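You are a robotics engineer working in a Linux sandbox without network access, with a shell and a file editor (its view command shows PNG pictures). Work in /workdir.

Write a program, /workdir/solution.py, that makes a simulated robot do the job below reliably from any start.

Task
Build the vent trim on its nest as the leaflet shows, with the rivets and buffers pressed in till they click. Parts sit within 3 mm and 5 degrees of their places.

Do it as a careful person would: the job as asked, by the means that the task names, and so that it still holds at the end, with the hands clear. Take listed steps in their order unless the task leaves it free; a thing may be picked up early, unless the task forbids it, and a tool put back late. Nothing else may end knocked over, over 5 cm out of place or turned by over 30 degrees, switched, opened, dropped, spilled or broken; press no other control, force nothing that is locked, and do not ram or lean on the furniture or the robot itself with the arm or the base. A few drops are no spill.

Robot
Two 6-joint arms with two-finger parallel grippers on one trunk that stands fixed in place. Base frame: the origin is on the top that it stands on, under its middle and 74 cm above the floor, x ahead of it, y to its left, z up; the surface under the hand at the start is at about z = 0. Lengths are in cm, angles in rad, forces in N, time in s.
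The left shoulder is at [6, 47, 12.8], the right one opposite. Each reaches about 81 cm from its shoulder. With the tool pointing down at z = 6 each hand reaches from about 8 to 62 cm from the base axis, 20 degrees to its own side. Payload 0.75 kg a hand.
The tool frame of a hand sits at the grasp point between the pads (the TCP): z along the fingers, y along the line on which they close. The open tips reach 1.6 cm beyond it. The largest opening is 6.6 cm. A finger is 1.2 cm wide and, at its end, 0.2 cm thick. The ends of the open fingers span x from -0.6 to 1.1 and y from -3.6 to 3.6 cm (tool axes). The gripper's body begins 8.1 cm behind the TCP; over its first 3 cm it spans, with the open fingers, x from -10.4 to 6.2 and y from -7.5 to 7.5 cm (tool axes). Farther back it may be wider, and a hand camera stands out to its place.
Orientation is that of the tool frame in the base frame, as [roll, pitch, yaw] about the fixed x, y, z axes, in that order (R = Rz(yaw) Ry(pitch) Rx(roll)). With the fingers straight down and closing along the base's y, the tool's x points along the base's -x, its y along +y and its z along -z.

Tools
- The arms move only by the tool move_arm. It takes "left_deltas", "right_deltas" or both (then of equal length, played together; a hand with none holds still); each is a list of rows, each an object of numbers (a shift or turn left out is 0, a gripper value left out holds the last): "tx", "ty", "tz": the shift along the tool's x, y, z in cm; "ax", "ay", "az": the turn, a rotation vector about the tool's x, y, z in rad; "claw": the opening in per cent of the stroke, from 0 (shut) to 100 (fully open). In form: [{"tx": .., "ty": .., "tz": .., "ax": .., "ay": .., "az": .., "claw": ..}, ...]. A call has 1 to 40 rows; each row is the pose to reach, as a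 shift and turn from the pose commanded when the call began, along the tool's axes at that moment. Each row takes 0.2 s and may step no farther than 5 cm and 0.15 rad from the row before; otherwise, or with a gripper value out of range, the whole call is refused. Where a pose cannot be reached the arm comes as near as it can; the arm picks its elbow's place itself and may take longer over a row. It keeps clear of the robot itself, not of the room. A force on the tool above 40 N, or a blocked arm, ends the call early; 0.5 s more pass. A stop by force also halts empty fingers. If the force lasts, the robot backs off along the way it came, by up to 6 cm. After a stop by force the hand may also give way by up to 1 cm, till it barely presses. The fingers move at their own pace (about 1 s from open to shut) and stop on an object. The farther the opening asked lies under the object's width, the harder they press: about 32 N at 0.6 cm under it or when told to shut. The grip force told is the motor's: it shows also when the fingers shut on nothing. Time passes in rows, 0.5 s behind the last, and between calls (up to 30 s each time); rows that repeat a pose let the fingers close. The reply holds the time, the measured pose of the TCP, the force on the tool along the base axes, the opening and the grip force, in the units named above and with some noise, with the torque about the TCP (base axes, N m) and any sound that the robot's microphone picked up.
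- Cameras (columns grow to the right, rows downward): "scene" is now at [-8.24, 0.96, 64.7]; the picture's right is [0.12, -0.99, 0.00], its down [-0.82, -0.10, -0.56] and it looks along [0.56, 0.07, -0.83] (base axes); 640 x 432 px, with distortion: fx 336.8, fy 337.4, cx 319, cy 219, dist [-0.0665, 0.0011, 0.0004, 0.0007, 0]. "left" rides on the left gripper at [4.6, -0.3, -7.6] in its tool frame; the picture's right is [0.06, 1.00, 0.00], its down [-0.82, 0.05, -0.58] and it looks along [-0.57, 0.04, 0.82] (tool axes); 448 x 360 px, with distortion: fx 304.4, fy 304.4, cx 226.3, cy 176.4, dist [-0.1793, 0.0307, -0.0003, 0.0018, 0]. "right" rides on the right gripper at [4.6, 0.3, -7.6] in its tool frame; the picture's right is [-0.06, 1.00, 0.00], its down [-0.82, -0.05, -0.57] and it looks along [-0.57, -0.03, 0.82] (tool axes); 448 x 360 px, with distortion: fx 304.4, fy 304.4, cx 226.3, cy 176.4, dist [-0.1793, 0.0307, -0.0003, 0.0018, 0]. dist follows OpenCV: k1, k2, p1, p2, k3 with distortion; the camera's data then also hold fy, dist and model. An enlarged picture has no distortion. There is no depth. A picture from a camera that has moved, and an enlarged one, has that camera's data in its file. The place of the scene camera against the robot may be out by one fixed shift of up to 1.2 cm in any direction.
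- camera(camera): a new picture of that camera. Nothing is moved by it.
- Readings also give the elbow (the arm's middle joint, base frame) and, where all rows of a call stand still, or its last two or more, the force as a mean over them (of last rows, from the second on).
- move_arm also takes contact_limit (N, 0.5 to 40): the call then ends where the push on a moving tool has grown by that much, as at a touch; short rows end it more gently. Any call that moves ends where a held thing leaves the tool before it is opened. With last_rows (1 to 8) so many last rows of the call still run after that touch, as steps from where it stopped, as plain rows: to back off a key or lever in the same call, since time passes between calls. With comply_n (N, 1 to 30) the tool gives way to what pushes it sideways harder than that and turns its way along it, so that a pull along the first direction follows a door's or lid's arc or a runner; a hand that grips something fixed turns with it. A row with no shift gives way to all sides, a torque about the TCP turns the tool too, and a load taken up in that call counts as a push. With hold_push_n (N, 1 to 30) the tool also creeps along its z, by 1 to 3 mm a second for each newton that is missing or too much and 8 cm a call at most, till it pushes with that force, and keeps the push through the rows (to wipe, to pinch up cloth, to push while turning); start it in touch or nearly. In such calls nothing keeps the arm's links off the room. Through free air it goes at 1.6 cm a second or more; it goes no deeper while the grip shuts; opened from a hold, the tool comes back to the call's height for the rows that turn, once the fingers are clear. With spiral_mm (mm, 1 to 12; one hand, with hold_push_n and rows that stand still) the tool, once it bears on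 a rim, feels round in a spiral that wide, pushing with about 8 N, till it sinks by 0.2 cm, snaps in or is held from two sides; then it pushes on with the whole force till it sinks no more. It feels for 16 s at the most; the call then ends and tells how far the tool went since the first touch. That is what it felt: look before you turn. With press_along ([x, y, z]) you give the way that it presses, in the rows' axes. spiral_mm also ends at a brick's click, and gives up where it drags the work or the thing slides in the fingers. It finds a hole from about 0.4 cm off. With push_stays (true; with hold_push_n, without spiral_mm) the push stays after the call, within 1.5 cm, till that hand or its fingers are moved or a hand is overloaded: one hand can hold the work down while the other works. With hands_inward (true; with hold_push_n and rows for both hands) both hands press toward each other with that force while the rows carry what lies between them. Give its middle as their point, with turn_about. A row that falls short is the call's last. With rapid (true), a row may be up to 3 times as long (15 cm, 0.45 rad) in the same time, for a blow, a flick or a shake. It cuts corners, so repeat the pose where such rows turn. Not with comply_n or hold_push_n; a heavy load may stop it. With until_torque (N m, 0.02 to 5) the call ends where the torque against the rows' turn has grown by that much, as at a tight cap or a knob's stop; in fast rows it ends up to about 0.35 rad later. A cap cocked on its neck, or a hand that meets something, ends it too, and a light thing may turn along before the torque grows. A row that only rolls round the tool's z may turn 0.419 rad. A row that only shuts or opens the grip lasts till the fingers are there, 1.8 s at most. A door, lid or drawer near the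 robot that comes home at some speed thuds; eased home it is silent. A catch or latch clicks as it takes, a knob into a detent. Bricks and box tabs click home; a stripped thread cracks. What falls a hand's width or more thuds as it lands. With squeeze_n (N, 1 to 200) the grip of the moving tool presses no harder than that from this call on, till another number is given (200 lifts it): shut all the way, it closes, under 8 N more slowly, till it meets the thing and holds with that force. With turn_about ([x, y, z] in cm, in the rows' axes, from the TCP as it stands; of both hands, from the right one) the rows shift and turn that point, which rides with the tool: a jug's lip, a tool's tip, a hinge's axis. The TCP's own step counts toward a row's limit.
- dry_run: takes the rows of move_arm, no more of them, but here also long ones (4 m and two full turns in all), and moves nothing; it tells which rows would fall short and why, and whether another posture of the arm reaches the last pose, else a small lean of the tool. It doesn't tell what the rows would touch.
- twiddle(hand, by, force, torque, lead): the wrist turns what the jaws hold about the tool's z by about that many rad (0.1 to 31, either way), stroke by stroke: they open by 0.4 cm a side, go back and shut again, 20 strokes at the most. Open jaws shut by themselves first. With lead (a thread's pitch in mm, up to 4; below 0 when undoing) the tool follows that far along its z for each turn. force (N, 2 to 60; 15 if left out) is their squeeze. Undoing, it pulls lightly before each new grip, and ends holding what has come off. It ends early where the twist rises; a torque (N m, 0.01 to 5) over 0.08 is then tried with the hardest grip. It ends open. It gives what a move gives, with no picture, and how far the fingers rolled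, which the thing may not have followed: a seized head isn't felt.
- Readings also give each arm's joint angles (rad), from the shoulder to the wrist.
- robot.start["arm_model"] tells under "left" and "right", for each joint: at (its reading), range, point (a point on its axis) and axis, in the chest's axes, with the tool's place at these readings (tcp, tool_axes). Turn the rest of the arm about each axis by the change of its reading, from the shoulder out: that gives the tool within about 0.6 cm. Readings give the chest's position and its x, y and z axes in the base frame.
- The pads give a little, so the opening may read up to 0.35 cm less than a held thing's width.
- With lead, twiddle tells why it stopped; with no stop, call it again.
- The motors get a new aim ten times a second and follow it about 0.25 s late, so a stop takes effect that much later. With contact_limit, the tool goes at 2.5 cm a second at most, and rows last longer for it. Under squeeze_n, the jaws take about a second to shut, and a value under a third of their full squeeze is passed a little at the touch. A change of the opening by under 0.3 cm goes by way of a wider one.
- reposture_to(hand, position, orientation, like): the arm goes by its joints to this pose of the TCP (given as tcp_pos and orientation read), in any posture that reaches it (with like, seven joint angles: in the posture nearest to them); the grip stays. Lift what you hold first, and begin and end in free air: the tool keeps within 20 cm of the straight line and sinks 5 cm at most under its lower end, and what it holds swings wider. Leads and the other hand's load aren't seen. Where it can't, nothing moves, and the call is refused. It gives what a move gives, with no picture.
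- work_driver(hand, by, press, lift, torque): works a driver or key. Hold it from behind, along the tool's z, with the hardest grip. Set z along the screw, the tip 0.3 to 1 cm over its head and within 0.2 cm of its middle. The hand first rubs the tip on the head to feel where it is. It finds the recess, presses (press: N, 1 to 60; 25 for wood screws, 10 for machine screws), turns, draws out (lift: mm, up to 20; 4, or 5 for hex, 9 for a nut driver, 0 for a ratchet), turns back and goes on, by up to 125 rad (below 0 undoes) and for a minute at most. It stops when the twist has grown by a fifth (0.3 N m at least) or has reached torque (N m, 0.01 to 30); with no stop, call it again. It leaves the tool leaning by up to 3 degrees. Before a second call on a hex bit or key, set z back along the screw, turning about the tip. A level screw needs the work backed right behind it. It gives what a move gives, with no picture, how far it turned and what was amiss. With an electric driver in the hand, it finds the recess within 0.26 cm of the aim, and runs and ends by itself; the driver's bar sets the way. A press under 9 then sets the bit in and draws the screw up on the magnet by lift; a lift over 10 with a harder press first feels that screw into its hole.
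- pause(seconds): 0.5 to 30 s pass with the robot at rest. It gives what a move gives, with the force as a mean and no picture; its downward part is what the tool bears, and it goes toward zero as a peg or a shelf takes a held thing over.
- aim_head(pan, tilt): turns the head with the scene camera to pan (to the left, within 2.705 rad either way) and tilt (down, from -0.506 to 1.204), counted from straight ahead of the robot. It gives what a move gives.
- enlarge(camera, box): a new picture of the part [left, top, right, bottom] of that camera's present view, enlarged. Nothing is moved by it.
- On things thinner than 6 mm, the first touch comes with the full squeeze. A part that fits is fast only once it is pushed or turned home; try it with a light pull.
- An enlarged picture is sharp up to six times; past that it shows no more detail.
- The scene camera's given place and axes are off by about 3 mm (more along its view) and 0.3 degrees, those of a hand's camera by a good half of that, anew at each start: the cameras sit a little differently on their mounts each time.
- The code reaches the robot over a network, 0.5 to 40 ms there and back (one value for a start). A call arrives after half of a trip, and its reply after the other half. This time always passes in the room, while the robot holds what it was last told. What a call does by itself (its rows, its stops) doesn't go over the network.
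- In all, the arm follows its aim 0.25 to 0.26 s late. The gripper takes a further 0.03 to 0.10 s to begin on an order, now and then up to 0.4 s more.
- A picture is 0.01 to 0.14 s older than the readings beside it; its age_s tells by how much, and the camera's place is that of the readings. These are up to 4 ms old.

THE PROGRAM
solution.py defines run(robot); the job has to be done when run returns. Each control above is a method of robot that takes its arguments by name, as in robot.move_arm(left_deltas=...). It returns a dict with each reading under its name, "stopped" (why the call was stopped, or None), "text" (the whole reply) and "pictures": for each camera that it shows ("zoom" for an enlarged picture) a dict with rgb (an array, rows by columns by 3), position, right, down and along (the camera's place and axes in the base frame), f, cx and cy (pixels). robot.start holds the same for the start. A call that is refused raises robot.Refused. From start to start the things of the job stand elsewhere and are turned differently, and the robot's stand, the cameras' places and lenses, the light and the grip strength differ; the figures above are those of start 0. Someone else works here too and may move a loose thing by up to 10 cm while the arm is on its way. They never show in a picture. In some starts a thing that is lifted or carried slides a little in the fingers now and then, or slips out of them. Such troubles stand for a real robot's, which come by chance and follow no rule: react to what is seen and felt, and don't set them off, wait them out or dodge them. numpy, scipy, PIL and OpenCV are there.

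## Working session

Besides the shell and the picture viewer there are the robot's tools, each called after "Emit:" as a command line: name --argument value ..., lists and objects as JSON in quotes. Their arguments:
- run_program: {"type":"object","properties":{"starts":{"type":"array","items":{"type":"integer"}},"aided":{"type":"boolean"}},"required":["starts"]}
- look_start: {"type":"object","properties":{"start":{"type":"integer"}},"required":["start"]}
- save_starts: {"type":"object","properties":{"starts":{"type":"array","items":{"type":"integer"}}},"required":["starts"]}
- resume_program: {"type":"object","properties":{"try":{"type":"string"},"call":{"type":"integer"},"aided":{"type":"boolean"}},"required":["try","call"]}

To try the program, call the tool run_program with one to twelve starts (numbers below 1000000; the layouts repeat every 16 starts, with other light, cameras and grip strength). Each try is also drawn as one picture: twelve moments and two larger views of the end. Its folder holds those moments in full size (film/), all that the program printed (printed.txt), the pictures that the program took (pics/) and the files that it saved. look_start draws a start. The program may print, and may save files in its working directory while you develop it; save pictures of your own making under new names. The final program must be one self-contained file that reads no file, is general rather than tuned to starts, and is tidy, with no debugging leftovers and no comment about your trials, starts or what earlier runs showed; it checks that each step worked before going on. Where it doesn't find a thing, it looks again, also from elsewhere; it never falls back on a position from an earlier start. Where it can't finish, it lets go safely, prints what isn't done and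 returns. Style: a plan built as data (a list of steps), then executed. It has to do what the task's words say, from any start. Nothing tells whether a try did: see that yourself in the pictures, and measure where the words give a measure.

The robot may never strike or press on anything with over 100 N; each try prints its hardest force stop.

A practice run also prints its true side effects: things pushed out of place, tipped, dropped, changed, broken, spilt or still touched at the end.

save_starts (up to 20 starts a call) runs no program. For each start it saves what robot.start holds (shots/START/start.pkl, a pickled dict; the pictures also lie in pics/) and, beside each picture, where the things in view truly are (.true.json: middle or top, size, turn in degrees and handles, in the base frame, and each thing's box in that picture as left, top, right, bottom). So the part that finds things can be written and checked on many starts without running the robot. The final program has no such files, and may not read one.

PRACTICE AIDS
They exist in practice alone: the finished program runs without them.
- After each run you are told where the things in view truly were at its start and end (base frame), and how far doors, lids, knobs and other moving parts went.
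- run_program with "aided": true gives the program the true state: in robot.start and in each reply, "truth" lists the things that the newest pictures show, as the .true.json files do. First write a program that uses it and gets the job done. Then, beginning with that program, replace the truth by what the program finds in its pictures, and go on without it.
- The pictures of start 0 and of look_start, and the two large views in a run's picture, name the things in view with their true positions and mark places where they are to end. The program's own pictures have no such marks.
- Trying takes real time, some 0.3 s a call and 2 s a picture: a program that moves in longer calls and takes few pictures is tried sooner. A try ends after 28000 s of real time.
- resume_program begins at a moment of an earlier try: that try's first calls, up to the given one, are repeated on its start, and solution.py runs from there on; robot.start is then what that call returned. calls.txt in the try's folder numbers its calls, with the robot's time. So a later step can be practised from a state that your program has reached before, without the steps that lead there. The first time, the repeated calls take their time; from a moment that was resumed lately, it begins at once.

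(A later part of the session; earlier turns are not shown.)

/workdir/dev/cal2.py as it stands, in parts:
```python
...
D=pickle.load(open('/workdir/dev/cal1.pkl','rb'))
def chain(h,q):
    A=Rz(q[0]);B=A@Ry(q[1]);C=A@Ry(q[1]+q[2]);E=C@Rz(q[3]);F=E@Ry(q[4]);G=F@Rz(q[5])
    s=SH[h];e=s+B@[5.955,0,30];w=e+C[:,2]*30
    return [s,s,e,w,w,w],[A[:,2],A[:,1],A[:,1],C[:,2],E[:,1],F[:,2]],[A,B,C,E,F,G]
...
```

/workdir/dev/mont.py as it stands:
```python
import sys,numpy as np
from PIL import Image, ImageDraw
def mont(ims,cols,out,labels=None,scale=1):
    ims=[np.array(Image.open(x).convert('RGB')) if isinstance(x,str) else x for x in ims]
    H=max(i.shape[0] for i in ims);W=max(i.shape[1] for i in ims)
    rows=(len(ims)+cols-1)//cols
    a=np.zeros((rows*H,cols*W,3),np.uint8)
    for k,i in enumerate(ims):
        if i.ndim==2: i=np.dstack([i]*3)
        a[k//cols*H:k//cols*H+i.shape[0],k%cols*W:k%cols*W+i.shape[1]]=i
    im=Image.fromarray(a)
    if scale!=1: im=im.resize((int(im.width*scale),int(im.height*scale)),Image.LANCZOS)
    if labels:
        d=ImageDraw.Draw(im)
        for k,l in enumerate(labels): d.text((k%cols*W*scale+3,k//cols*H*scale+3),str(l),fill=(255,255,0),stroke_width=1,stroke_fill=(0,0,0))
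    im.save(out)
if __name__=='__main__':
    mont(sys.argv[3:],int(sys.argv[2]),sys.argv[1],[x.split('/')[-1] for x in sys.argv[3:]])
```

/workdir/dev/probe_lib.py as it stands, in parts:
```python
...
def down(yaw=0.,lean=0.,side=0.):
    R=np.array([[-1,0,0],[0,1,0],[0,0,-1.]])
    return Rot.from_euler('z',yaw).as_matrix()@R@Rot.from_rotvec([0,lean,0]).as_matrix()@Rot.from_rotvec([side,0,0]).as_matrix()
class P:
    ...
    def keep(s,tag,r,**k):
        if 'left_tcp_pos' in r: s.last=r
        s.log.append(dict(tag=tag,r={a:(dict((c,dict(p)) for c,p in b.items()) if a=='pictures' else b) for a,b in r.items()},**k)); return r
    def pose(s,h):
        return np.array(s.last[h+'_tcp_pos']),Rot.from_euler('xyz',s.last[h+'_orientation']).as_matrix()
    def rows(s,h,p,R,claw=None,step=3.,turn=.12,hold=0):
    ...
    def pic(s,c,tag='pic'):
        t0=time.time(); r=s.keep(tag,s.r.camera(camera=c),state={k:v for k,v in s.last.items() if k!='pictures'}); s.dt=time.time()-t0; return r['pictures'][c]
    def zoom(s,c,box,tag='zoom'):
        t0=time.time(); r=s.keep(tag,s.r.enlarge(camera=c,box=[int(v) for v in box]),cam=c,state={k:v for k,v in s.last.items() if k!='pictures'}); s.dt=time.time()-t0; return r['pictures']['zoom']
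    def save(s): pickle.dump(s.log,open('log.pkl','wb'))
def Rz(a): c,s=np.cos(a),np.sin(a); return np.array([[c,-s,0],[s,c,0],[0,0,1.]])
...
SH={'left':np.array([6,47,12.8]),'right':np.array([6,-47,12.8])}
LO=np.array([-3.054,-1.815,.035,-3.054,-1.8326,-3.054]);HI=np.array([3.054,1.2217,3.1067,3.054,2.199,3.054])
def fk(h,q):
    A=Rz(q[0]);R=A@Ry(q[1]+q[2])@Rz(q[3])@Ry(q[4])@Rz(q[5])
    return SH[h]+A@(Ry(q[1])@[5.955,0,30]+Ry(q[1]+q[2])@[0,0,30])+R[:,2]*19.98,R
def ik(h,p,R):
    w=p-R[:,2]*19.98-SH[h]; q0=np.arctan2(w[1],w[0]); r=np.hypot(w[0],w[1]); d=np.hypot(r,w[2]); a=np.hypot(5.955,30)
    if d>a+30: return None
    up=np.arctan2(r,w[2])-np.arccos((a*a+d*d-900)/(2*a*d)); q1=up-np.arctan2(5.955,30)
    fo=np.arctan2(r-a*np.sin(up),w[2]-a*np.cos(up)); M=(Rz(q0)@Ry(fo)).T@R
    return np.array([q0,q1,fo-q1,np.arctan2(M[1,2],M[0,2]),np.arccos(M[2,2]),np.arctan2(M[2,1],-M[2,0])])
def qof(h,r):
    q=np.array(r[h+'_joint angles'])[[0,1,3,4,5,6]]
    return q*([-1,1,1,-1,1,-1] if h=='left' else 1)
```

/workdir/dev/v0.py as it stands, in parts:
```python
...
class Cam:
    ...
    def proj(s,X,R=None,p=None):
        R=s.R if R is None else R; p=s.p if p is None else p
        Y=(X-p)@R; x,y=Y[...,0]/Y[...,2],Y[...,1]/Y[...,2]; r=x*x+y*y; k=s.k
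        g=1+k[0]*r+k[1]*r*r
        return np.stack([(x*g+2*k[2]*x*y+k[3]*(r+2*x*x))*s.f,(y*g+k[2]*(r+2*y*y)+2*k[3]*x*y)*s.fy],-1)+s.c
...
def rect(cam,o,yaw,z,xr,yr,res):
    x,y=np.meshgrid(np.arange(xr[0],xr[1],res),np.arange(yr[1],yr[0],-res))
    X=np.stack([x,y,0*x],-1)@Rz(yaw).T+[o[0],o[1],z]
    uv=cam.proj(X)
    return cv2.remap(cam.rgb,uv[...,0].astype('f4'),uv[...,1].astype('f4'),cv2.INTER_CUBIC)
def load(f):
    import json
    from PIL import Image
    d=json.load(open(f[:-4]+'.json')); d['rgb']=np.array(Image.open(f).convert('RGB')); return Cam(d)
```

```bash
cd /workdir; cat > dev/cal3.py <<'E'
from cal2 import *
from scipy.optimize import least_squares
for st,res in D.items():
    res=[r for r in res if r['med']<.25]
    # nominal mount
    Ms=[];ms=[]
    for r in res:
        s=r['state']; Rt=Rot.from_euler('xyz',s['right_orientation']).as_matrix(); pt=np.array(s['right_tcp_pos'])
        Ms.append(Rt.T@r['Rr']); ms.append(Rt.T@(r['pr']-pt))
    M=Rot.from_matrix(Ms).mean().as_matrix(); m=np.mean(ms,0); print('start',st,m,np.std(ms,0),Rot.from_matrix(M).as_rotvec().round(5).tolist())
    qp=np.zeros(6)
    for r in res:
        R=r['Rr']@M.T; r['q']=q=ik('right',r['pr']-R@m,R); r['dq']=np.sign(q-qp); qp=q
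        pts,ax,Rs=chain('right',q); G=Rs[5]
        mm=[(.8,(pts[1]+2*pts[2])/3,1),(.7,(pts[2]+pts[3])/2,2),(.8,pts[3]+G[:,2]*10,5)]
        r['tau']=np.array([sum(np.cross(c-pts[j],[0,0,-m_*.0981])@ax[j] for m_,c,l in mm if l>=j) for j in range(6)])
        r['W']=np.linalg.cholesky(np.linalg.inv(r['cov'])).T
    print(' q diff',np.mean([r['q']-qof('right',r['state']) for r in res],0)*1e3,np.std([r['q']-qof('right',r['state']) for r in res],0)*1e3)
    sz=dict(off=6,base=3,mount=6,grav=6,lash=6,gain=6,tilt=3,shrink=1)
    for names in (['off','base','mount'],['off','base','mount','grav'],['off','base','mount','grav','lash'],['off','base','mount','grav','gain'],['off','base','mount','grav','tilt','shrink']):
        def un(x):
            d={k:np.zeros(n) for k,n in sz.items()}; d.update(zip(names,np.split(x,np.cumsum([sz[n] for n in names])))); return d
        def err(d,r):
            p,R=fk('right',r['q']+d['off']+d['grav']*r['tau']+d['lash']*r['dq']+d['gain']*(r['q']-[.5,0,1.9,0,1.3,0]))
            T=Rot.from_rotvec(d['tilt']).as_matrix(); p=T@(p-[37,-30,0])+[37,-30,0]; R=T@R
            p=p+d['base']; p=p+d['shrink']*(fk('right',r['q'])[0]-p)
            Rc=R@M@Rot.from_rotvec(d['mount'][:3]).as_matrix(); pc=p+R@(m+d['mount'][3:])
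            return np.r_[Rot.from_matrix(Rc@r['Rr'].T).as_rotvec()-Rot.from_matrix(r['R']@r['Rr'].T).as_rotvec(),pc-r['p']],Rc,pc
        def f(x):
            d=un(x); return np.r_[np.concatenate([r['W']@err(d,r)[0] for r in res]),d['mount']/[.003,.003,.003,.15,.15,.15],d['grav']/.02,d['tilt']/.05]
        o=least_squares(f,np.zeros(sum(sz[n] for n in names))); d=un(o.x)
        E=[]
        for r in res:
            e,Rc,pc=err(d,r); X=r['p']+r['R']@[0,-4,24]; E.append(np.r_[e[:3]*57.3,Rc.T@(X-pc)-[0,-4,24]])
        print('  ',names[3:],'%.2f'%np.sqrt(np.mean(o.fun**2)),np.std(E,0),{k:d[k]*(1 if k in('base','mount') else 1e3) for k in (names if len(names)<5 else names[4:])})
E
python3 dev/cal3.py
```

```text
start 2 [ 4.632  0.272 -7.554] [0.042 0.043 0.025] [-0.4691, -0.49789, 1.57377]
 q diff [-1.457 -1.414  1.169 -0.172 -0.452 -0.631] [1.284 0.904 1.028 1.748 1.195 2.265]
   [] 1.16 [0.148 0.332 0.075 0.031 0.027 0.032] {'off': array([ 19.287,  -2.599,  -6.67 , -57.868, -38.565, -29.762]), 'base': array([-1.019,  0.194, -0.179]), 'mount': array([-0.004, -0.001, -0.001, -0.013, -0.058, -0.269])}
   ['grav'] 1.04 [0.145 0.328 0.062 0.028 0.025 0.03 ] {'off': array([ 20.225,  -0.979,  -4.147, -58.021, -37.683, -28.659]), 'base': array([-0.974,  0.189, -0.162]), 'mount': array([-0.004, -0.001, -0.001, -0.016, -0.058, -0.286]), 'grav': array([ 0.   , -0.145, -0.869,  1.313, -0.67 ,  0.   ])}
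   ['grav', 'lash'] 1.03 [0.145 0.327 0.061 0.027 0.025 0.03 ] {'lash': array([ 0.06 ,  0.05 , -0.028, -0.062, -0.001, -0.07 ])}
   ['grav', 'gain'] 1.03 [0.147 0.322 0.065 0.027 0.025 0.029] {'gain': array([ 1.247, -6.565, -0.084, -2.861, -0.123,  0.162])}
   ['grav', 'tilt', 'shrink'] 1.01 [0.148 0.337 0.062 0.028 0.025 0.03 ] {'tilt': array([-2.689,  2.137, -0.005]), 'shrink': array([45.794])}
start 13 [ 4.644  0.278 -7.569] [0.049 0.056 0.024] [-0.46908, -0.4977, 1.57452]
 q diff [-0.692 -1.999  2.501  0.706 -0.026  0.039] [1.272 0.892 0.896 1.077 1.418 1.395]
   [] 1.19 [0.184 0.276 0.072 0.024 0.028 0.043] {'off': array([ 17.069,  -1.756,   4.784, -60.042, -10.776, -57.797]), 'base': array([-0.003,  0.314,  0.12 ]), 'mount': array([-0.004,  0.   ,  0.   , -0.007,  0.085,  0.195])}
   ['grav'] 1.13 [0.186 0.266 0.064 0.025 0.028 0.043] {'off': array([ 16.405,  -2.406,   7.635, -60.191,  -9.624, -58.209]), 'base': array([0.019, 0.348, 0.069]), 'mount': array([-0.004, -0.   , -0.   , -0.003,  0.092,  0.159]), 'grav': array([-0.   ,  0.068, -0.951,  0.324, -0.128,  0.   ])}
   ['grav', 'lash'] 1.12 [0.186 0.266 0.065 0.024 0.029 0.044] {'lash': array([-0.03 , -0.095, -0.019,  0.044, -0.006, -0.098])}
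   ['grav', 'gain'] 1.09 [0.188 0.27  0.069 0.022 0.029 0.042] {'gain': array([-0.072, -4.487,  2.444,  3.413,  1.815, -0.28 ])}
   ['grav', 'tilt', 'shrink'] 0.95 [0.185 0.272 0.063 0.022 0.024 0.041] {'tilt': array([-3.142, -8.678,  0.004]), 'shrink': array([27.186])}
start 14 [ 4.631  0.282 -7.561] [0.054 0.059 0.034] [-0.46899, -0.49773, 1.57468]
 q diff [ 2.156 -1.057  1.237 -0.752  0.424  3.167] [1.51  1.388 1.153 1.981 1.369 2.137]
   [] 1.10 [0.177 0.263 0.049 0.02  0.017 0.055] {'off': array([ 12.542,   0.381,   1.117, -31.365,  23.668,  17.985]), 'base': array([0.615, 0.016, 0.046]), 'mount': array([-0.   , -0.   , -0.001,  0.013,  0.078, -0.036])}
   ['grav'] 1.07 [0.177 0.263 0.047 0.02  0.018 0.056] {'off': array([ 12.161,   2.195,   3.02 , -31.387,  23.83 ,  17.747]), 'base': array([0.593, 0.02 , 0.095]), 'mount': array([ 0.   , -0.001, -0.001,  0.004,  0.082, -0.002]), 'grav': array([-0.   , -0.215, -0.849,  0.898,  2.243,  0.   ])}
   ['grav', 'lash'] 1.05 [0.178 0.264 0.048 0.02  0.017 0.056] {'lash': array([-0.118, -0.209, -0.027, -0.056, -0.   , -0.221])}
   ['grav', 'gain'] 1.04 [0.178 0.262 0.058 0.02  0.019 0.055] {'gain': array([ 1.908, -4.28 ,  1.675, -0.274,  0.696,  0.158])}
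   ['grav', 'tilt', 'shrink'] 1.01 [0.177 0.265 0.049 0.018 0.015 0.054] {'tilt': array([-2.122, -4.125,  0.014]), 'shrink': array([-26.798])}
start 18 [ 4.621  0.272 -7.544] [0.047 0.043 0.025] [-0.46899, -0.49791, 1.57615]
 q diff [-1.615  0.672 -1.27   0.359  0.809 -0.971] [1.007 1.01  1.258 1.519 1.156 1.786]
   [] 1.34 [0.121 0.189 0.048 0.026 0.027 0.026] {'off': array([ 19.056,  -3.225,  -6.818, -59.125, -38.176, -30.793]), 'base': array([-1.07 ,  0.213, -0.202]), 'mount': array([-0.002, -0.   ,  0.   , -0.033, -0.061,  0.174])}
   ['grav'] 1.20 [0.133 0.203 0.048 0.021 0.022 0.027] {'off': array([ 20.218,  -2.219,  -4.108, -59.187, -39.146, -29.373]), 'base': array([-0.999,  0.218,  0.012]), 'mount': array([-0.001,  0.   ,  0.   , -0.052, -0.07 ,  0.25 ]), 'grav': array([-0.   ,  0.088, -0.248,  6.022,  3.8  ,  0.   ])}
   ['grav', 'lash'] 1.16 [0.135 0.201 0.049 0.02  0.022 0.027] {'lash': array([ 0.061,  0.255,  0.077, -0.025,  0.003,  0.028])}
   ['grav', 'gain'] 1.17 [0.126 0.196 0.048 0.021 0.023 0.026] {'gain': array([-0.207, -7.012, -0.591,  0.933,  0.952,  0.051])}
   ['grav', 'tilt', 'shrink'] 1.17 [0.139 0.205 0.046 0.021 0.02  0.026] {'tilt': array([-0.455,  3.299,  0.006]), 'shrink': array([40.889])}
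```

```bash
cd /workdir; cat > /tmp/t.py <<'E'
import sys; sys.path.insert(0,'/workdir/dev')
from cal2 import *
for st,res in D.items():
    A=[];b=[];c=[];e=[]
    M=Rot.from_rotvec([-0.4690, -0.4978, 1.5748]).as_matrix()
    for r in res:
        s=r['state']; Rt=Rot.from_euler('xyz',s['right_orientation']).as_matrix(); pt=np.array(s['right_tcp_pos'])
        R=r['Rr']@M.T
        A.append(np.c_[R,np.eye(3)]); b.append(r['pr']-pt); c.append(Rot.from_matrix(R@Rt.T).as_rotvec())
        e.append(np.r_[ik('right',pt,R)-qof('right',s),ik('right',pt,Rt)-qof('right',s)])
    A=np.vstack(A)
    for y,k in ((b,1),(c,1e3)):
        y=np.ravel(y); x=np.linalg.lstsq(A,y,rcond=None)[0]; print(st,x*k,(y-A@x).reshape(-1,3).std(0)*k)
    print(np.mean(e,0)*1e3,np.std(e,0)*1e3)
for s in range(0,16,3):
    d=pickle.load(open(f'shots/{s}/start.pkl','rb'))
    for h in ('left','right'):
        c=Cam(d['pictures'][h]); a=d['arm_model'][h]; R=np.array(a['tool_axes']).T; u,_,v=np.linalg.svd(R); R=u@v
        q=np.array(a['at'])[[0,1,3,4,5,6]]*([-1,1,1,-1,1,-1] if h=='left' else 1); p,R2=fk(h,q)
        print(s,h,R.T@(c.p-d[h+'_tcp_pos']),Rot.from_matrix(R.T@c.R).as_rotvec().round(4).tolist(),p-d[h+'_tcp_pos'],Rot.from_matrix(R2.T@R).as_rotvec()*1e3)
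E
python3 /tmp/t.py
```

```text
2 [ 4.643  0.279 -7.605  0.023 -0.054 -0.051] [0.014 0.017 0.015]
2 [ 0.019 -0.029 -0.217  0.056 -0.723  0.83 ] [0.498 0.541 0.537]
[ 0.007 -0.688  0.253 -0.489 -0.343 -0.056 -0.166 -0.372 -0.23  -0.135  0.218  0.674] [0.622 0.817 0.876 1.203 0.982 1.204 0.667 0.964 1.033 1.23  1.143 1.372]
13 [ 4.646  0.276 -7.604 -0.062 -0.022 -0.051] [0.018 0.015 0.015]
13 [ 0.18   0.012 -0.446  0.833  0.583 -0.025] [0.584 0.589 0.632]
[-0.523 -0.088 -0.316  0.638  0.392 -0.037 -0.031 -0.272 -0.029 -0.282  0.021  1.111] [0.758 0.852 0.868 1.124 1.205 1.236 0.796 0.85  0.95  1.678 1.091 1.494]
14 [ 4.643  0.276 -7.605 -0.067  0.029 -0.06 ] [0.017 0.016 0.016]
14 [ 0.111 -0.037 -0.485 -0.668  0.509 -0.509] [0.557 0.59  0.584]
[ 0.31   0.342 -0.764 -0.664  0.58   1.191  0.079 -0.049 -0.291 -0.229 -0.031  0.852] [0.819 0.798 0.757 1.283 0.961 1.522 0.799 0.882 0.823 1.128 1.182 1.292]
18 [ 4.645  0.273 -7.613  0.06  -0.033 -0.068] [0.017 0.015 0.015]
18 [ 0.231 -0.077 -0.32  -0.003  0.49  -1.861] [0.66  0.564 0.581]
[-0.029  0.131 -0.525  0.116  0.611  2.041  0.01  -0.14  -0.087  0.012  0.12   0.656] [0.697 0.785 0.957 1.322 1.117 1.358 0.714 0.865 0.957 1.152 1.248 1.297]
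0 left [ 4.752 -0.152 -7.667] [-0.4899, -0.4598, 1.4595] [-0.023  0.014 -0.023] [ 0.098 -0.789 -0.815]
0 right [ 4.585  0.304 -7.56 ] [-0.4685, -0.4962, 1.5745] [-0.009 -0.013  0.007] [-0.04  -0.842  0.808]
3 left [ 4.739 -0.217 -7.644] [-0.4908, -0.4613, 1.4596] [-0.006 -0.012 -0.032] [ 0.052 -0.827 -0.739]
3 right [ 4.607  0.317 -7.591] [-0.4697, -0.4982, 1.5747] [-0.004  0.017  0.018] [ 0.041 -0.616  0.775]
6 left [ 4.554 -0.386 -7.675] [-0.4895, -0.4619, 1.4598] [-0.024  0.009 -0.005] [-0.045 -0.711 -0.861]
6 right [ 4.688  0.254 -7.553] [-0.4684, -0.4983, 1.5747] [-0.009  0.004 -0.006] [-0.051 -0.791  0.763]
9 left [ 4.498 -0.28  -7.715] [-0.4895, -0.4599, 1.4597] [-0.005  0.016  0.011] [ 0.04  -0.816 -0.767]
9 right [ 4.686  0.241 -7.531] [-0.4683, -0.496, 1.5747] [-0.009  0.002 -0.024] [ 0.017 -0.777  0.75 ]
12 left [ 4.584 -0.377 -7.675] [-0.4908, -0.4611, 1.4603] [-0.001  0.014 -0.01 ] [ 0.064 -0.852 -0.708]
12 right [ 4.714  0.261 -7.555] [-0.4698, -0.4978, 1.5752] [-0.008  0.    -0.008] [-0.089 -0.757  0.84 ]
15 left [ 4.526 -0.259 -7.655] [-0.49, -0.4608, 1.4597] [-0.021  0.015 -0.036] [-0.012 -0.868 -0.799]
15 right [ 4.667  0.234 -7.567] [-0.4687, -0.4968, 1.5747] [ 0.008  0.009 -0.008] [ 0.072 -0.926  0.957]
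```

```bash
cd /workdir; cat >> dev/probe_lib.py <<'E'
class J(P):
    """tracks the commanded pose"""
    def __init__(s,robot):
        super().__init__(robot); s.cmd={h:s.pose(h) for h in SH}
        sys.stdout=open('out.txt','w',buffering=1)
    def play(s,h,Q,tag='play',claw=None,**k):
        p0,R0=s.cmd[h]; rows=[]
        for q in Q:
            a,R=fk(h,q); d=dict(zip(('tx','ty','tz','ax','ay','az'),map(float,np.r_[R0.T@(a-p0),Rot.from_matrix(R0.T@R).as_rotvec()])))
            if claw is not None: d['claw']=claw
            rows.append(d)
        r=s.keep(tag,s.r.move_arm(**{h+'_deltas':rows},**k),hand=h,rows=rows,Q=Q); s.cmd[h]=(a,R)
        if r['stopped']: print('STOP',r['stopped'])
        return r
    def jgo(s,h,q,tag='jgo',hold=2,claw=None,nmin=4):
        q0=ik(h,*s.cmd[h]); n=max(nmin,int(np.ceil(np.abs(q-q0).sum()/.085))+1)
        Q=[q0+(q-q0)*(.5-.5*np.cos(np.pi*i/n)) for i in range(1,n+1)]+[q]*hold
        while Q: r=s.play(h,Q[:40],tag,claw); Q=Q[40:]
        return r
    def view(s,h,c,R,d,claw=None):
        cam=np.array(c)-R@[-.57,0,.82]*d+R@[-.82,0,-.57]*d*.25
        q=ik(h,cam-R@[4.6,0,-7.6],R)
        if q is None or (q<LO+.05).any() or (q>HI-.05).any() or q[4]<.15: print('skip',c); return False
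        s.jgo(h,q,claw=claw); return True
    def px(s,X):
        c=s.r.start['pictures']['scene']; d=np.array(X)-c['position']; x,y=d@c['right']/(d@c['along']),d@c['down']/(d@c['along']); r=x*x+y*y; g=1+c['dist'][0]*r+c['dist'][1]*r*r
        return np.array([c['cx']+c['f']*x*g,c['cy']+c['fy']*y*g])
    def szoom(s,X,k=6,tag='szoom'):
        u=np.clip(s.px(X),[320/k,216/k],[640-320/k,432-216/k]); return s.zoom('scene',np.r_[u-[320/k,216/k],u+[320/k,216/k]],tag)
E
cat dev/probe_lib.py > solution.py; cat >> solution.py <<'E'
def run(robot):
    p=J(robot); rng=np.random.default_rng(1)
    T={t['name']:t for t in robot.start['truth']}
    try:
        p.jgo('left',ik('left',np.array([30,62,22]),down(.5)))
        p.jgo('right',ik('right',np.array([30,-62,22]),down(-.5)))
        p.pic('scene')
        t=T['trim carrier']; c=np.array(t['centre']); Rc=Rz(np.radians(t['yaw']))
        p.szoom(c,2.6,'carrier')
        for x in (-9,0,9): p.szoom(c+Rc@[x,0,0],6.3,'carrier')
        for t in robot.start['truth'][1:]: p.szoom(t['centre'],6.3 if max(t['size'])<15 else 4.5,t['name'])
        n=np.array(T['rivet holder']['centre'])+[-5,26,0]
        p.szoom(n,3.5,'nest')
        for y in (-8,8): p.szoom(n+[0,y,0],6.3,'nest')
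        for name,offs in (('trim carrier',[(0,0),(8,0),(-8,0),(0,4),(0,-5)]),('red rim',[(0,0)])):
            t=T[name]; c=np.array(t['centre']); Rc=Rz(np.radians(t['yaw'])); az=np.arctan2(c[1]-47,c[0]-6)
            for o in offs:
                for yaw,lean,d in ((0,.55,24),(1.5,0,22),(0,-.45,22)):
                    if p.view('left',c+Rc@np.r_[o,0],down(az+yaw,lean),d):
                        p.pic('left',name); p.zoom('left',[112,10,336,190],name)
        p.jgo('left',ik('left',np.array([30,62,22]),down(.5)))
        for w in (100,70,40,20,0,100):
            p.play('left',[ik('left',*p.cmd['left'])]*6,claw=w); p.pic('left','fingers')
            p.play('right',[ik('right',*p.cmd['right'])]*6,claw=w); p.pic('right','fingers')
        h='right'
        for pos,R in (([25,-40,10],down()),([35,-25,10],down(.3,.5)),([35,-3,10],down()),([30,8,10],down(.9,-.6)),([15,-20,10],down(0,.5))):
            q=ik(h,np.array(pos),R); p.jgo(h,q)
            for i in range(12):
                s=rng.choice([-1,1],6); a=rng.choice([.03,.04,.06])
                p.jgo(h,q-s*a/2,'fr0',nmin=2,hold=0)
                p.jgo(h,q+s*a/2,'fr',nmin=[1,3,6,12][i%4],hold=1)
                p.keep('frp',robot.pause(seconds=1.5))
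    finally: p.save()
E
```

```text
(no output)
```

Emit:
run_program --starts '[0,9]' --aided true

```text
start 0: the program ran to its end; ended at 598 s after 303 calls; force stops 0; side effects: none; picture: runs/006_start0/film.png
truly, at the start (base frame, cm): trim carrier middle [26.3, 42.0, 0.9], turned 85.0 degrees; red rim middle [55.7, 39.4, 0.6], turned 116.0 degrees; closing bar middle [16.7, 15.0, 0.6], turned -178.0 degrees; short vane middle [34.8, -36.9, 0.8], turned 5.0 degrees; long vane middle [57.1, -32.1, 0.8], turned 144.0 degrees; long vane middle [15.4, -24.3, 0.8], turned 123.0 degrees; short vane middle [14.0, -6.3, 0.8], turned 114.0 degrees; push rivet middle [24.5, -18.6, 0.5], turned 179.0 degrees; push rivet middle [34.3, -19.0, 0.5], turned -125.0 degrees; push rivet middle [27.8, -31.3, 0.5], turned -48.0 degrees; push rivet middle [31.0, -23.5, 0.5], turned 47.0 degrees; push rivet middle [45.2, -16.2, 0.5], turned 43.0 degrees; push rivet middle [22.5, 1.3, 0.5], turned 91.0 degrees; rubber buffer middle [20.5, -37.5, 1.2], turned 62.0 degrees; rubber buffer middle [32.4, -28.9, 1.2], turned -20.0 degrees; rivet holder middle [42.0, -29.0, 0.8], turned -90.0 degrees
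truly, at the end (base frame, cm): trim carrier middle [26.3, 42.0, 0.9], turned 85.0 degrees; red rim middle [55.7, 39.4, 0.6], turned 116.0 degrees; closing bar middle [16.7, 15.0, 0.6], turned -178.0 degrees; short vane middle [34.8, -36.9, 0.8], turned 5.0 degrees; long vane middle [57.1, -32.1, 0.8], turned 144.0 degrees; long vane middle [15.4, -24.3, 0.8], turned 123.0 degrees; short vane middle [14.0, -6.3, 0.8], turned 114.0 degrees; push rivet middle [24.5, -18.6, 0.5], turned 179.0 degrees; push rivet middle [34.3, -19.0, 0.5], turned -125.0 degrees; push rivet middle [27.8, -31.3, 0.5], turned -48.0 degrees; push rivet middle [31.0, -23.5, 0.5], turned 47.0 degrees; push rivet middle [45.2, -16.2, 0.5], turned 43.0 degrees; push rivet middle [22.5, 1.3, 0.5], turned 91.0 degrees; rubber buffer middle [20.5, -37.5, 1.2], turned 62.0 degrees; rubber buffer middle [32.4, -28.9, 1.2], turned -20.0 degrees; rivet holder middle [42.0, -29.0, 0.8], turned -90.0 degrees

start 9: the program ran to its end; ended at 594 s after 302 calls; force stops 0; side effects: none; picture: runs/006_start9/film.png
truly, at the start (base frame, cm): trim carrier middle [22.5, 30.0, 0.9], turned -95.0 degrees; red rim middle [45.1, 34.0, 0.6], turned 86.0 degrees; closing bar middle [9.3, -12.4, 0.6], turned 166.0 degrees; short vane middle [55.2, -34.4, 0.8], turned 47.0 degrees; long vane middle [40.1, -50.9, 0.8], turned 96.0 degrees; long vane middle [13.4, -28.6, 0.8], turned -100.0 degrees; short vane middle [26.7, -29.5, 0.8], turned -56.0 degrees; push rivet middle [32.0, -39.8, 0.5], turned -143.0 degrees; push rivet middle [24.1, -36.2, 0.5], turned 31.0 degrees; push rivet middle [35.3, -33.7, 0.5], turned 114.0 degrees; push rivet middle [30.1, -22.7, 0.5], turned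 155.0 degrees; push rivet middle [25.1, -5.6, 0.5], turned 48.0 degrees; push rivet middle [47.4, -15.2, 0.5], turned 66.0 degrees; rubber buffer middle [18.2, -38.5, 1.2], turned 132.0 degrees; rubber buffer middle [22.9, -15.1, 1.2], turned 101.0 degrees; rivet holder middle [42.0, -34.0, 0.8], turned -90.0 degrees
truly, at the end (base frame, cm): trim carrier middle [22.5, 30.0, 0.9], turned -95.0 degrees; red rim middle [45.1, 34.0, 0.6], turned 86.0 degrees; closing bar middle [9.3, -12.4, 0.6], turned 166.0 degrees; short vane middle [55.2, -34.4, 0.8], turned 47.0 degrees; long vane middle [40.1, -50.9, 0.8], turned 96.0 degrees; long vane middle [13.4, -28.6, 0.8], turned -100.0 degrees; short vane middle [26.7, -29.5, 0.8], turned -56.0 degrees; push rivet middle [32.0, -39.8, 0.5], turned -143.0 degrees; push rivet middle [24.1, -36.2, 0.5], turned 31.0 degrees; push rivet middle [35.3, -33.7, 0.5], turned 114.0 degrees; push rivet middle [30.1, -22.7, 0.5], turned 155.0 degrees; push rivet middle [25.1, -5.6, 0.5], turned 48.0 degrees; push rivet middle [47.4, -15.2, 0.5], turned 66.0 degrees; rubber buffer middle [18.2, -38.5, 1.2], turned 132.0 degrees; rubber buffer middle [22.9, -15.1, 1.2], turned 101.0 degrees; rivet holder middle [42.0, -34.0, 0.8], turned -90.0 degrees
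```

```bash
cd /workdir/runs; cat 006*/out.txt | cut -c1-200
```

```text
skip [55.7 39.4  0.6]
skip [45.1 34.   0.6]
```

```bash
cd /workdir; cat > dev/fr.py <<'E'
from cal2 import *
for st in (0,9):
    L=pickle.load(open(f'/workdir/runs/006_start{st}/log.pkl','rb')); h='right'
    def qm(r): return ik(h,np.array(r[h+'_tcp_pos']),Rot.from_euler('xyz',r[h+'_orientation']).as_matrix())
    R=[]
    for i,e in enumerate(L):
        if e['tag']=='fr':
            qc=e['Q'][-1]; dq=qc-L[i-1]['Q'][-1]; r=L[i+1]['r']; q=qm(r)
            pts,ax,Rs=chain(h,q); F=np.array(r[h+'_contact_force']); M=np.array(r[h+'_ft_torque'])
            tau=np.array([a@(M+np.cross((r[h+'_tcp_pos']-p)/100,F)) for a,p in zip(ax,pts)])
            R.append((dq,qc-qm(e['r']),qc-q,tau,np.full(6,len(e['Q']))))
    R=np.array(R).reshape(5,12,5,6); print('start',st)
    for k in range(5):
        s=np.sign(R[k,:,0]); o=[]
        for j in range(6):
            A=np.c_[np.ones(12),s[:,j]]; x=np.linalg.lstsq(A,R[k,:,2,j],rcond=None)[0]; t=np.linalg.lstsq(A,R[k,:,3,j],rcond=None)[0]
            o.append([x[0]*1e3,x[1]*1e3,(R[k,:,2,j]-A@x).std()*1e3,np.mean((R[k,:,1,j]-R[k,:,2,j])*s[:,j])*1e3,t[0],t[1]])
        o=np.array(o).T
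        print(' sag',o[0].round(1),'d',o[1].round(1),'sd',o[2].round(1),'creep',o[3].round(1),'tau',o[5].round(2),o[4].round(2))
    print(np.c_[R[1,:,4,0],abs(R[1,:,0,0]),(R[1,:,2]*1e3).round(1)])
E
python3 dev/fr.py
cat > /tmp/t.py <<'E'
import sys; sys.path.insert(0,'/workdir/dev')
from v0 import *
L=pickle.load(open(f'/workdir/runs/006_start0/log.pkl','rb'))
ims=[list(e['r']['pictures'].values())[0]['rgb'] for e in L if e['tag']=='trim carrier']
ims=[(255*(i/255.)**.6).astype('u1') for i in ims]
mont([ims[i] for i in (0,1,5,7,9,11,19,21,23,25,27,29)],3,'/tmp/a.png')
E
python3 /tmp/t.py
```

```text
start 0
 sag [ 1.9  2.6 -3.2 -7.4  2.8  2.9] d [3.8 3.7 6.5 1.4 1.  2.6] sd [2.4 2.  1.4 2.1 1.9 2.3] creep [0.5 0.2 0.9 0.2 0.8 0.2] tau [-0.09 -0.11 -0.59 -0.03 -0.09 -0.05] [ 0.02  0.12  0.04  0.04 -0.06 -0.01]
 sag [ 1.  -7.   4.9 -1.8 -1.8  1.8] d [ 3.8 11.   5.3  2.5  0.5  5.1] sd [0.8 1.3 2.1 1.8 2.2 1.8] creep [0.2 0.5 0.9 0.2 0.1 0.2] tau [-0.15 -0.51 -0.52 -0.03  0.06 -0.06] [ 0.05  0.28  0.33  0.01  0.2  -0.  ]
 sag [ -0.7 -17.3  12.7   5.7  -9.5  -0.8] d [ 3.8 12.7  3.8  1.9  1.1  5.9] sd [0.7 1.5 3.2 2.4 2.5 1.9] creep [0.4 0.1 0.9 0.1 0.3 0.4] tau [-0.08 -0.05 -0.77 -0.02 -0.04 -0.03] [-0.16  0.34 -0.28 -0.06 -0.21  0.01]
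 sag [  0.8 -14.7   4.2   9.4  -8.2  -2. ] d [ 3.9 12.8  5.2  1.7  2.   3.1] sd [0.9 1.9 3.9 2.1 3.7 3.2] creep [ 0.3  0.5  1.  -0.2  0.7  0.3] tau [ 0.04 -0.65 -0.75  0.02 -0.03 -0.03] [-0.12  0.37  0.15  0.01  0.22  0.  ]
 sag [ 0.  -2.5  2.4  8.5  1.8 -2.4] d [4.1 8.1 4.7 2.7 0.8 4.7] sd [1.1 2.2 1.7 1.9 2.2 2.7] creep [0.3 0.7 1.1 0.2 0.1 0.4] tau [ 0.08 -0.19 -0.84 -0.11  0.02 -0.04] [-0.06  0.11 -0.1  -0.08 -0.05 -0.01]
[[  5.     0.04  -3.3    3.8   11.1   -1.4   -3.6    3.7 ]
 [  5.     0.03   5.6    3.1   13.4    0.6   -3.1   -2.2 ]
 [  7.     0.06   3.8    5.5   -3.1    4.     1.6    7.9 ]
 [ 13.     0.03  -1.8    4.8    8.5   -7.8   -1.2   -5.1 ]
 [  5.     0.03  -2.3    4.3    9.7   -0.9   -2.1   10.9 ]
 [  5.     0.04  -2.9    3.3   -2.4    0.7   -2.     6.9 ]
 [  7.     0.04  -4.2    1.2    2.4    1.9   -6.1   -3.9 ]
 [ 13.     0.06  -1.9    4.6    9.     0.     0.3    5.1 ]
 [  7.     0.06   4.   -19.7    3.2   -3.5   -5.1    7.2 ]
 [  7.     0.06  -2.7    3.3    9.2   -0.1   -0.5   -1.7 ]
 [  7.     0.03  -3.6    5.8   10.4   -0.3   -1.2    7.2 ]
 [ 13.     0.03   5.6  -16.4   -2.1    0.2    1.3    6.3 ]]
start 9
 sag [ 0.3  2.1 -2.6  0.6  4.7 -0.5] d [4.7 4.1 6.9 1.5 1.4 2.4] sd [2.1 1.9 1.4 1.6 2.8 3.4] creep [ 0.7  0.5  1.2 -0.   0.4 -0.6] tau [-0.04 -0.11 -0.79  0.02 -0.07 -0.03] [-0.04  0.11  0.01  0.   -0.02  0.01]
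 sag [-0.3 -7.9  5.2  5.5 -0.  -2.8] d [ 4.8 11.5  5.   3.1  2.2  3.6] sd [1.3 1.6 2.1 1.2 2.5 2.3] creep [0.3 0.6 0.8 0.1 0.1 0.3] tau [-0.08 -0.46 -0.58 -0.01  0.01 -0.03] [ 0.02  0.17  0.26 -0.02  0.17  0.01]
 sag [ -0.9 -17.7   7.8  12.3  -5.7  -1.1] d [ 4.3 11.7  4.7  1.2  0.6  4.8] sd [1.2 1.6 4.1 2.7 3.1 2.2] creep [0.3 0.9 0.2 0.1 0.6 0.3] tau [-0.12 -0.14 -0.96  0.01 -0.17 -0.04] [-0.01  0.4  -0.32 -0.   -0.25  0.01]
 sag [ -0.7 -16.3  -1.1  19.6  -5.2  -8.2] d [ 4.4 13.6  5.3  1.9  1.8  1.9] sd [1.  1.2 2.9 1.7 3.2 1.5] creep [ 0.4  0.6  0.8 -0.2  0.1 -0.1] tau [-0.01 -0.46 -1.04 -0.01 -0.05 -0.03] [-0.05  0.42  0.17  0.04  0.27  0.01]
 sag [-0.2 -5.   0.3 14.1  6.  -3.6] d [4.1 8.1 6.4 3.9 1.  3.7] sd [1.8 1.1 1.  1.9 1.3 2.8] creep [ 0.3  0.3  1.2 -0.3  0.2  0.4] tau [-0.03 -0.17 -0.76 -0.15 -0.04 -0.03] [ 0.04  0.16  0.05 -0.03 -0.02  0.01]
[[  5.     0.04  -2.4    2.8   10.2    2.    -2.6    5.  ]
 [  5.     0.03   3.7    5.3    9.2    8.1    5.3   -5.  ]
 [  7.     0.06   4.6    3.8   -1.6    9.6    1.4   -0.8 ]
 [ 13.     0.03  -3.3    3.3   10.1    0.7   -1.4   -5.6 ]
 [  5.     0.03  -6.5    4.4   10.2    8.3    4.    -1.9 ]
 [  5.     0.04  -4.2    0.1    3.2    8.    -4.3    3.6 ]
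 [  7.     0.04  -7.3    2.5    1.8   10.5   -1.6   -9.5 ]
 [ 13.     0.06  -5.     6.8    6.5    6.9    5.7   -1.6 ]
 [  7.     0.06   4.9  -18.4   -3.2    4.6    0.6    2.9 ]
 [  7.     0.06  -6.3    2.9   13.6    9.9   -4.7   -5.3 ]
 [  7.     0.03  -5.8    3.7   11.7    8.7   -0.8   -1.5 ]
 [ 13.     0.03   4.6  -20.4    1.     7.7   -1.8    0.5 ]]
```

View /tmp/a.png

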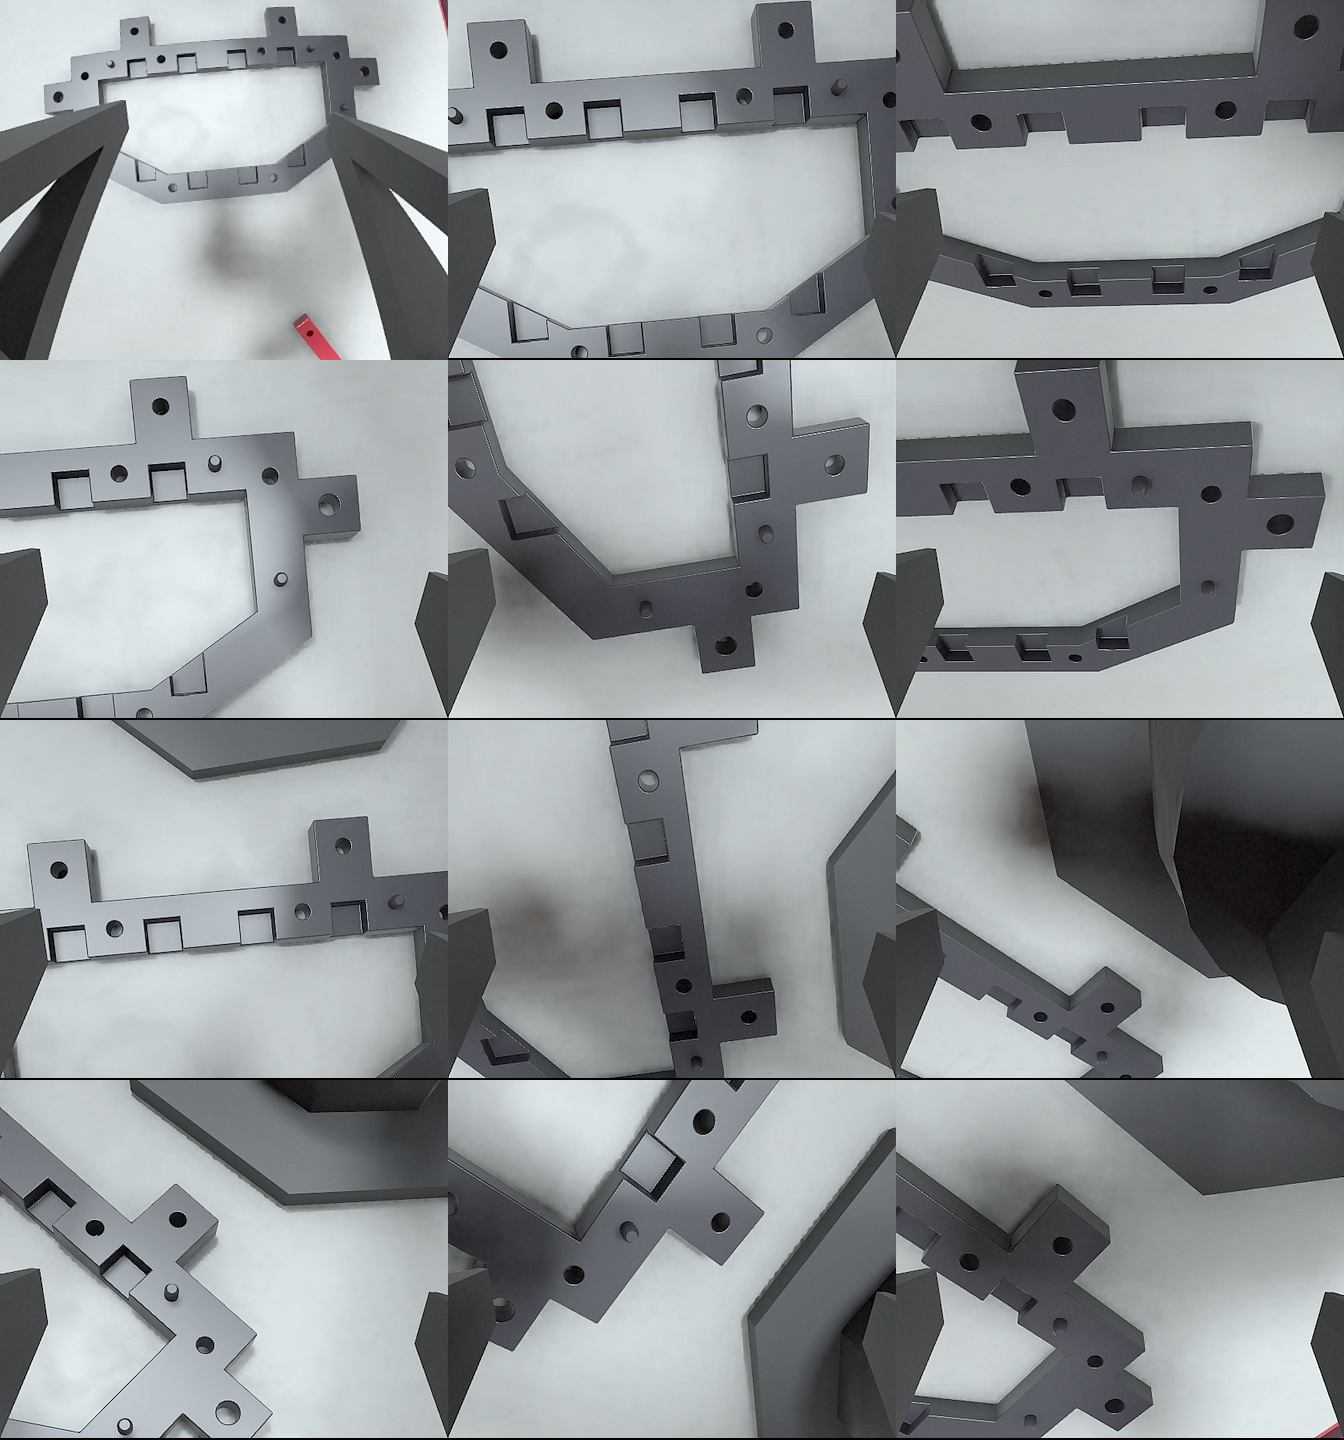

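```bash
cd /workdir; cat > dev/fr2.py <<'E'
from cal2 import *
from scipy.optimize import least_squares
for st in (0,9):
    L=pickle.load(open(f'/workdir/runs/006_start{st}/log.pkl','rb')); h='right'
    def qm(r): return (ik(h,np.array(r[h+'_tcp_pos']),Rot.from_euler('xyz',r[h+'_orientation']).as_matrix())+2*qof(h,r))/3
    S=[]
    for i,e in enumerate(L):
        if e['tag']=='fr':
            qc=e['Q'][-1]; q=qm(L[i+1]['r']); pts,ax,Rs=chain(h,q); G=Rs[5]
            mm=[(.8,(pts[1]+2*pts[2])/3,1),(.7,(pts[2]+pts[3])/2,2),(.8,pts[3]+G[:,2]*10,5)]
            tau=np.array([sum(np.cross(c-pts[j],[0,0,-m_*.0981])@ax[j] for m_,c,l in mm if l>=j) for j in range(6)])
            S.append((fk(h,qc),q,np.sign(qc-L[i-1]['Q'][-1]),tau,np.array(L[i+1]['r'][h+'_tcp_pos'])))
    p0=np.array(L[0]['r'][h+'_tcp_pos'])
    def f(x,full=False):
        E=Rot.from_rotvec(x[:3]).as_matrix(); o=[];c=[]
        for (p,R),q,s,tau,pm in S:
            qc=ik(h,E@(p-p0)+p0+x[3:6],E@R); e=x[6:12]*tau+s*(x[12:18]+x[18:24]*abs(tau))
            o.append((qc-q)*1e3-e); c.append(fk(h,qc-e/1e3)[0]-pm)
        if full: return np.array(o),np.array(c)
        return np.r_[np.ravel(o),x[6:12]*.1,x[18:24]*.1]
    o=least_squares(f,np.zeros(24)); x=o.x
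    print(st,L[0]['r'][h+'_orientation'],x[:6],'\n sag',x[6:12],'\n d0',x[12:18],'\n d1',x[18:24],'\n sd',f(x,1)[0].std(0),f(x,1)[1].std(0))
    print([s[3].round(2).tolist() for s in S[::12]])
E
python3 dev/fr2.py
cat > /tmp/t.py <<'E'
import sys; sys.path.insert(0,'/workdir/dev')
from v0 import *
L=pickle.load(open(f'/workdir/runs/006_start9/log.pkl','rb'))
def grid(im,xr,yr,res):
    im=np.ascontiguousarray(im)
    for x in np.arange(np.ceil(xr[0]),xr[1]):
        u=int(round((x-xr[0])/res)); cv2.putText(im,'%d'%x,(u+2,10),0,.35,(0,0,255),1)
        for y in np.arange(np.ceil(yr[0]),yr[1]):
            v=int(round((yr[1]-y)/res)); cv2.drawMarker(im,(u,v),(0,255,0),0,5,1); cv2.putText(im,'%d'%y,(2,v-2),0,.35,(0,0,255),1)
    return im
C=[Cam(e['r']['pictures']['zoom']) for e in L if e['tag']=='carrier']
im=rect(C[0],[22.5,30],np.radians(-95),1.2,(-15.5,15.5),(-9,9),.025)
mont([grid((255*(im/255.)**.5).astype('u1'),(-15.5,15.5),(-9,9),.025)],1,'/tmp/a.png')
E
python3 /tmp/t.py
```

```text
0 [-3.129, -0.014, -3.136] [ 0.013 -0.015 -0.001 -0.007 -0.032  0.632] 
 sag [ -0.     -2.832  -3.158 -11.011  -6.875   0.   ] 
 d0 [3.864 1.817 6.285 1.41  1.115 4.539] 
 d1 [ 0.     1.443 -0.422  3.419 -0.031  0.   ] 
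 sd [1.445 1.896 2.773 2.215 2.606 2.788] [0.049 0.05  0.06 ]
[[0.0, 1.74, 2.98, -0.02, -0.02, -0.0], [0.0, 6.32, 2.77, -0.08, -0.37, -0.0], [0.0, 7.99, 3.35, 0.01, -0.02, 0.0], [0.0, 7.81, 3.66, 0.14, 0.4, 0.0], [0.0, 4.06, 2.8, -0.29, -0.25, -0.0]]
9 [-3.133, -0.016, -3.14] [ 0.007 -0.019  0.     0.104  0.04   0.633] 
 sag [ 0.    -2.851 -2.817 -6.62  -8.11   0.   ] 
 d0 [4.563 2.801 8.567 1.399 0.729 3.179] 
 d1 [ 0.     1.314 -0.973  8.827  3.125  0.   ] 
 sd [1.641 1.78  2.71  2.118 2.73  3.096] [0.053 0.047 0.051]
[[0.0, 1.75, 2.98, -0.02, -0.01, 0.0], [0.0, 6.33, 2.77, -0.08, -0.37, 0.0], [0.0, 8.01, 3.34, 0.02, -0.02, 0.0], [0.0, 7.82, 3.65, 0.15, 0.39, 0.0], [0.0, 4.05, 2.79, -0.28, -0.25, 0.0]]
```

View /tmp/a.png

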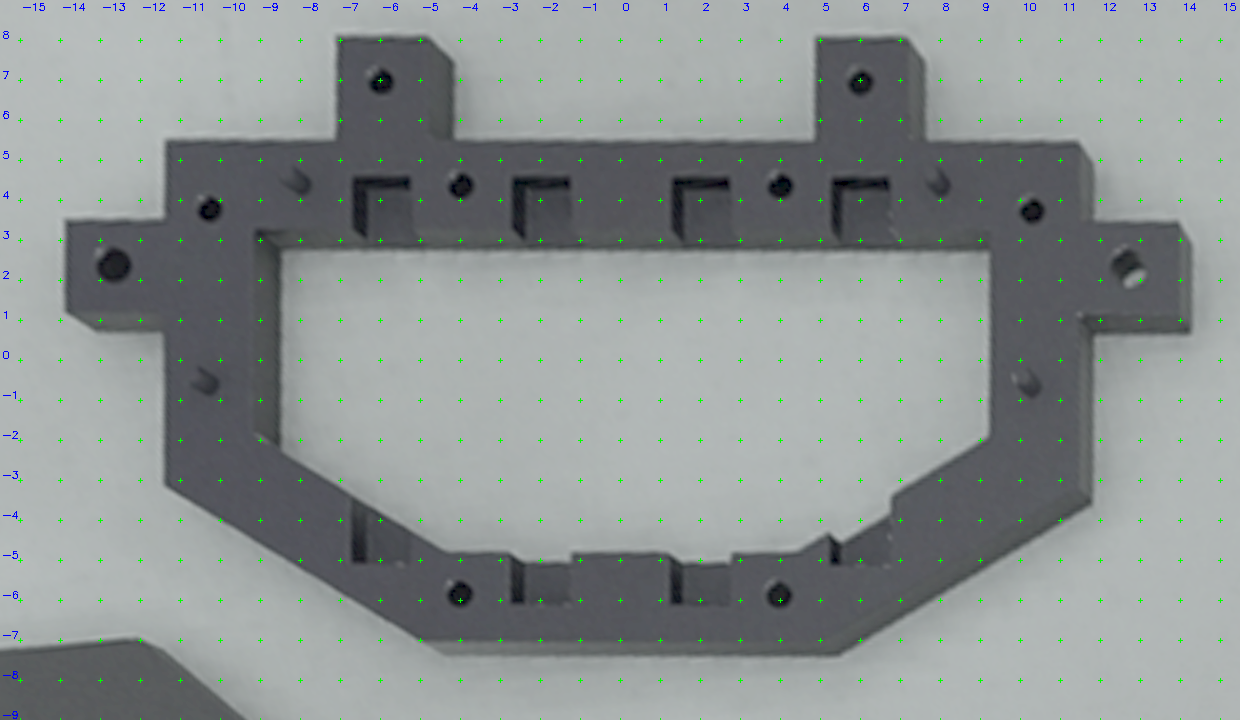

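```bash
cd /workdir; cat >> dev/v0.py <<'E'
def grid(im,xr,yr,res):
    im=np.ascontiguousarray(im)
    for x in np.arange(np.ceil(xr[0]),xr[1]):
        u=int(round((x-xr[0])/res)); cv2.putText(im,'%d'%x,(u+2,10),0,.35,(0,0,255),1)
        for y in np.arange(np.ceil(yr[0]),yr[1]):
            v=int(round((yr[1]-y)/res)); cv2.drawMarker(im,(u,v),(0,255,0),0,5,1); cv2.putText(im,'%d'%y,(2,v-2),0,.35,(0,0,255),1)
    return im
def gam(im,g=.6): return (255*(im/255.)**g).astype('u1')
E
cat > /tmp/t.py <<'E'
import sys; sys.path.insert(0,'/workdir/dev')
from v0 import *
ims=[]
for st in (0,9):
    L=pickle.load(open(f'/workdir/runs/006_start{st}/log.pkl','rb'))
    T=L[0]['r']['truth'][1:]; E=[e for e in L if e['tag'] in [t['name'] for t in T]][:len(T)]
    for t,e in zip(T,E):
        if max(t['size'])<3:
            c=Cam(e['r']['pictures']['zoom']); u=c.proj(np.array(t['centre']))
            ims.append(cv2.resize(cv2.getRectSubPix(c.rgb,(140,140),tuple(map(float,u))),(280,280),interpolation=cv2.INTER_CUBIC))
mont(ims[:8]+ims[13:15],5,'/tmp/a.png')
L=pickle.load(open(f'/workdir/runs/006_start0/log.pkl','rb'))
F=[list(e['r']['pictures'].values())[0]['rgb'] for e in L if e['tag']=='fingers']
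mont([gam(F[i]) for i in (0,4,8)],3,'/tmp/b.png')
E
python3 /tmp/t.py
```

```text
(no output)
```

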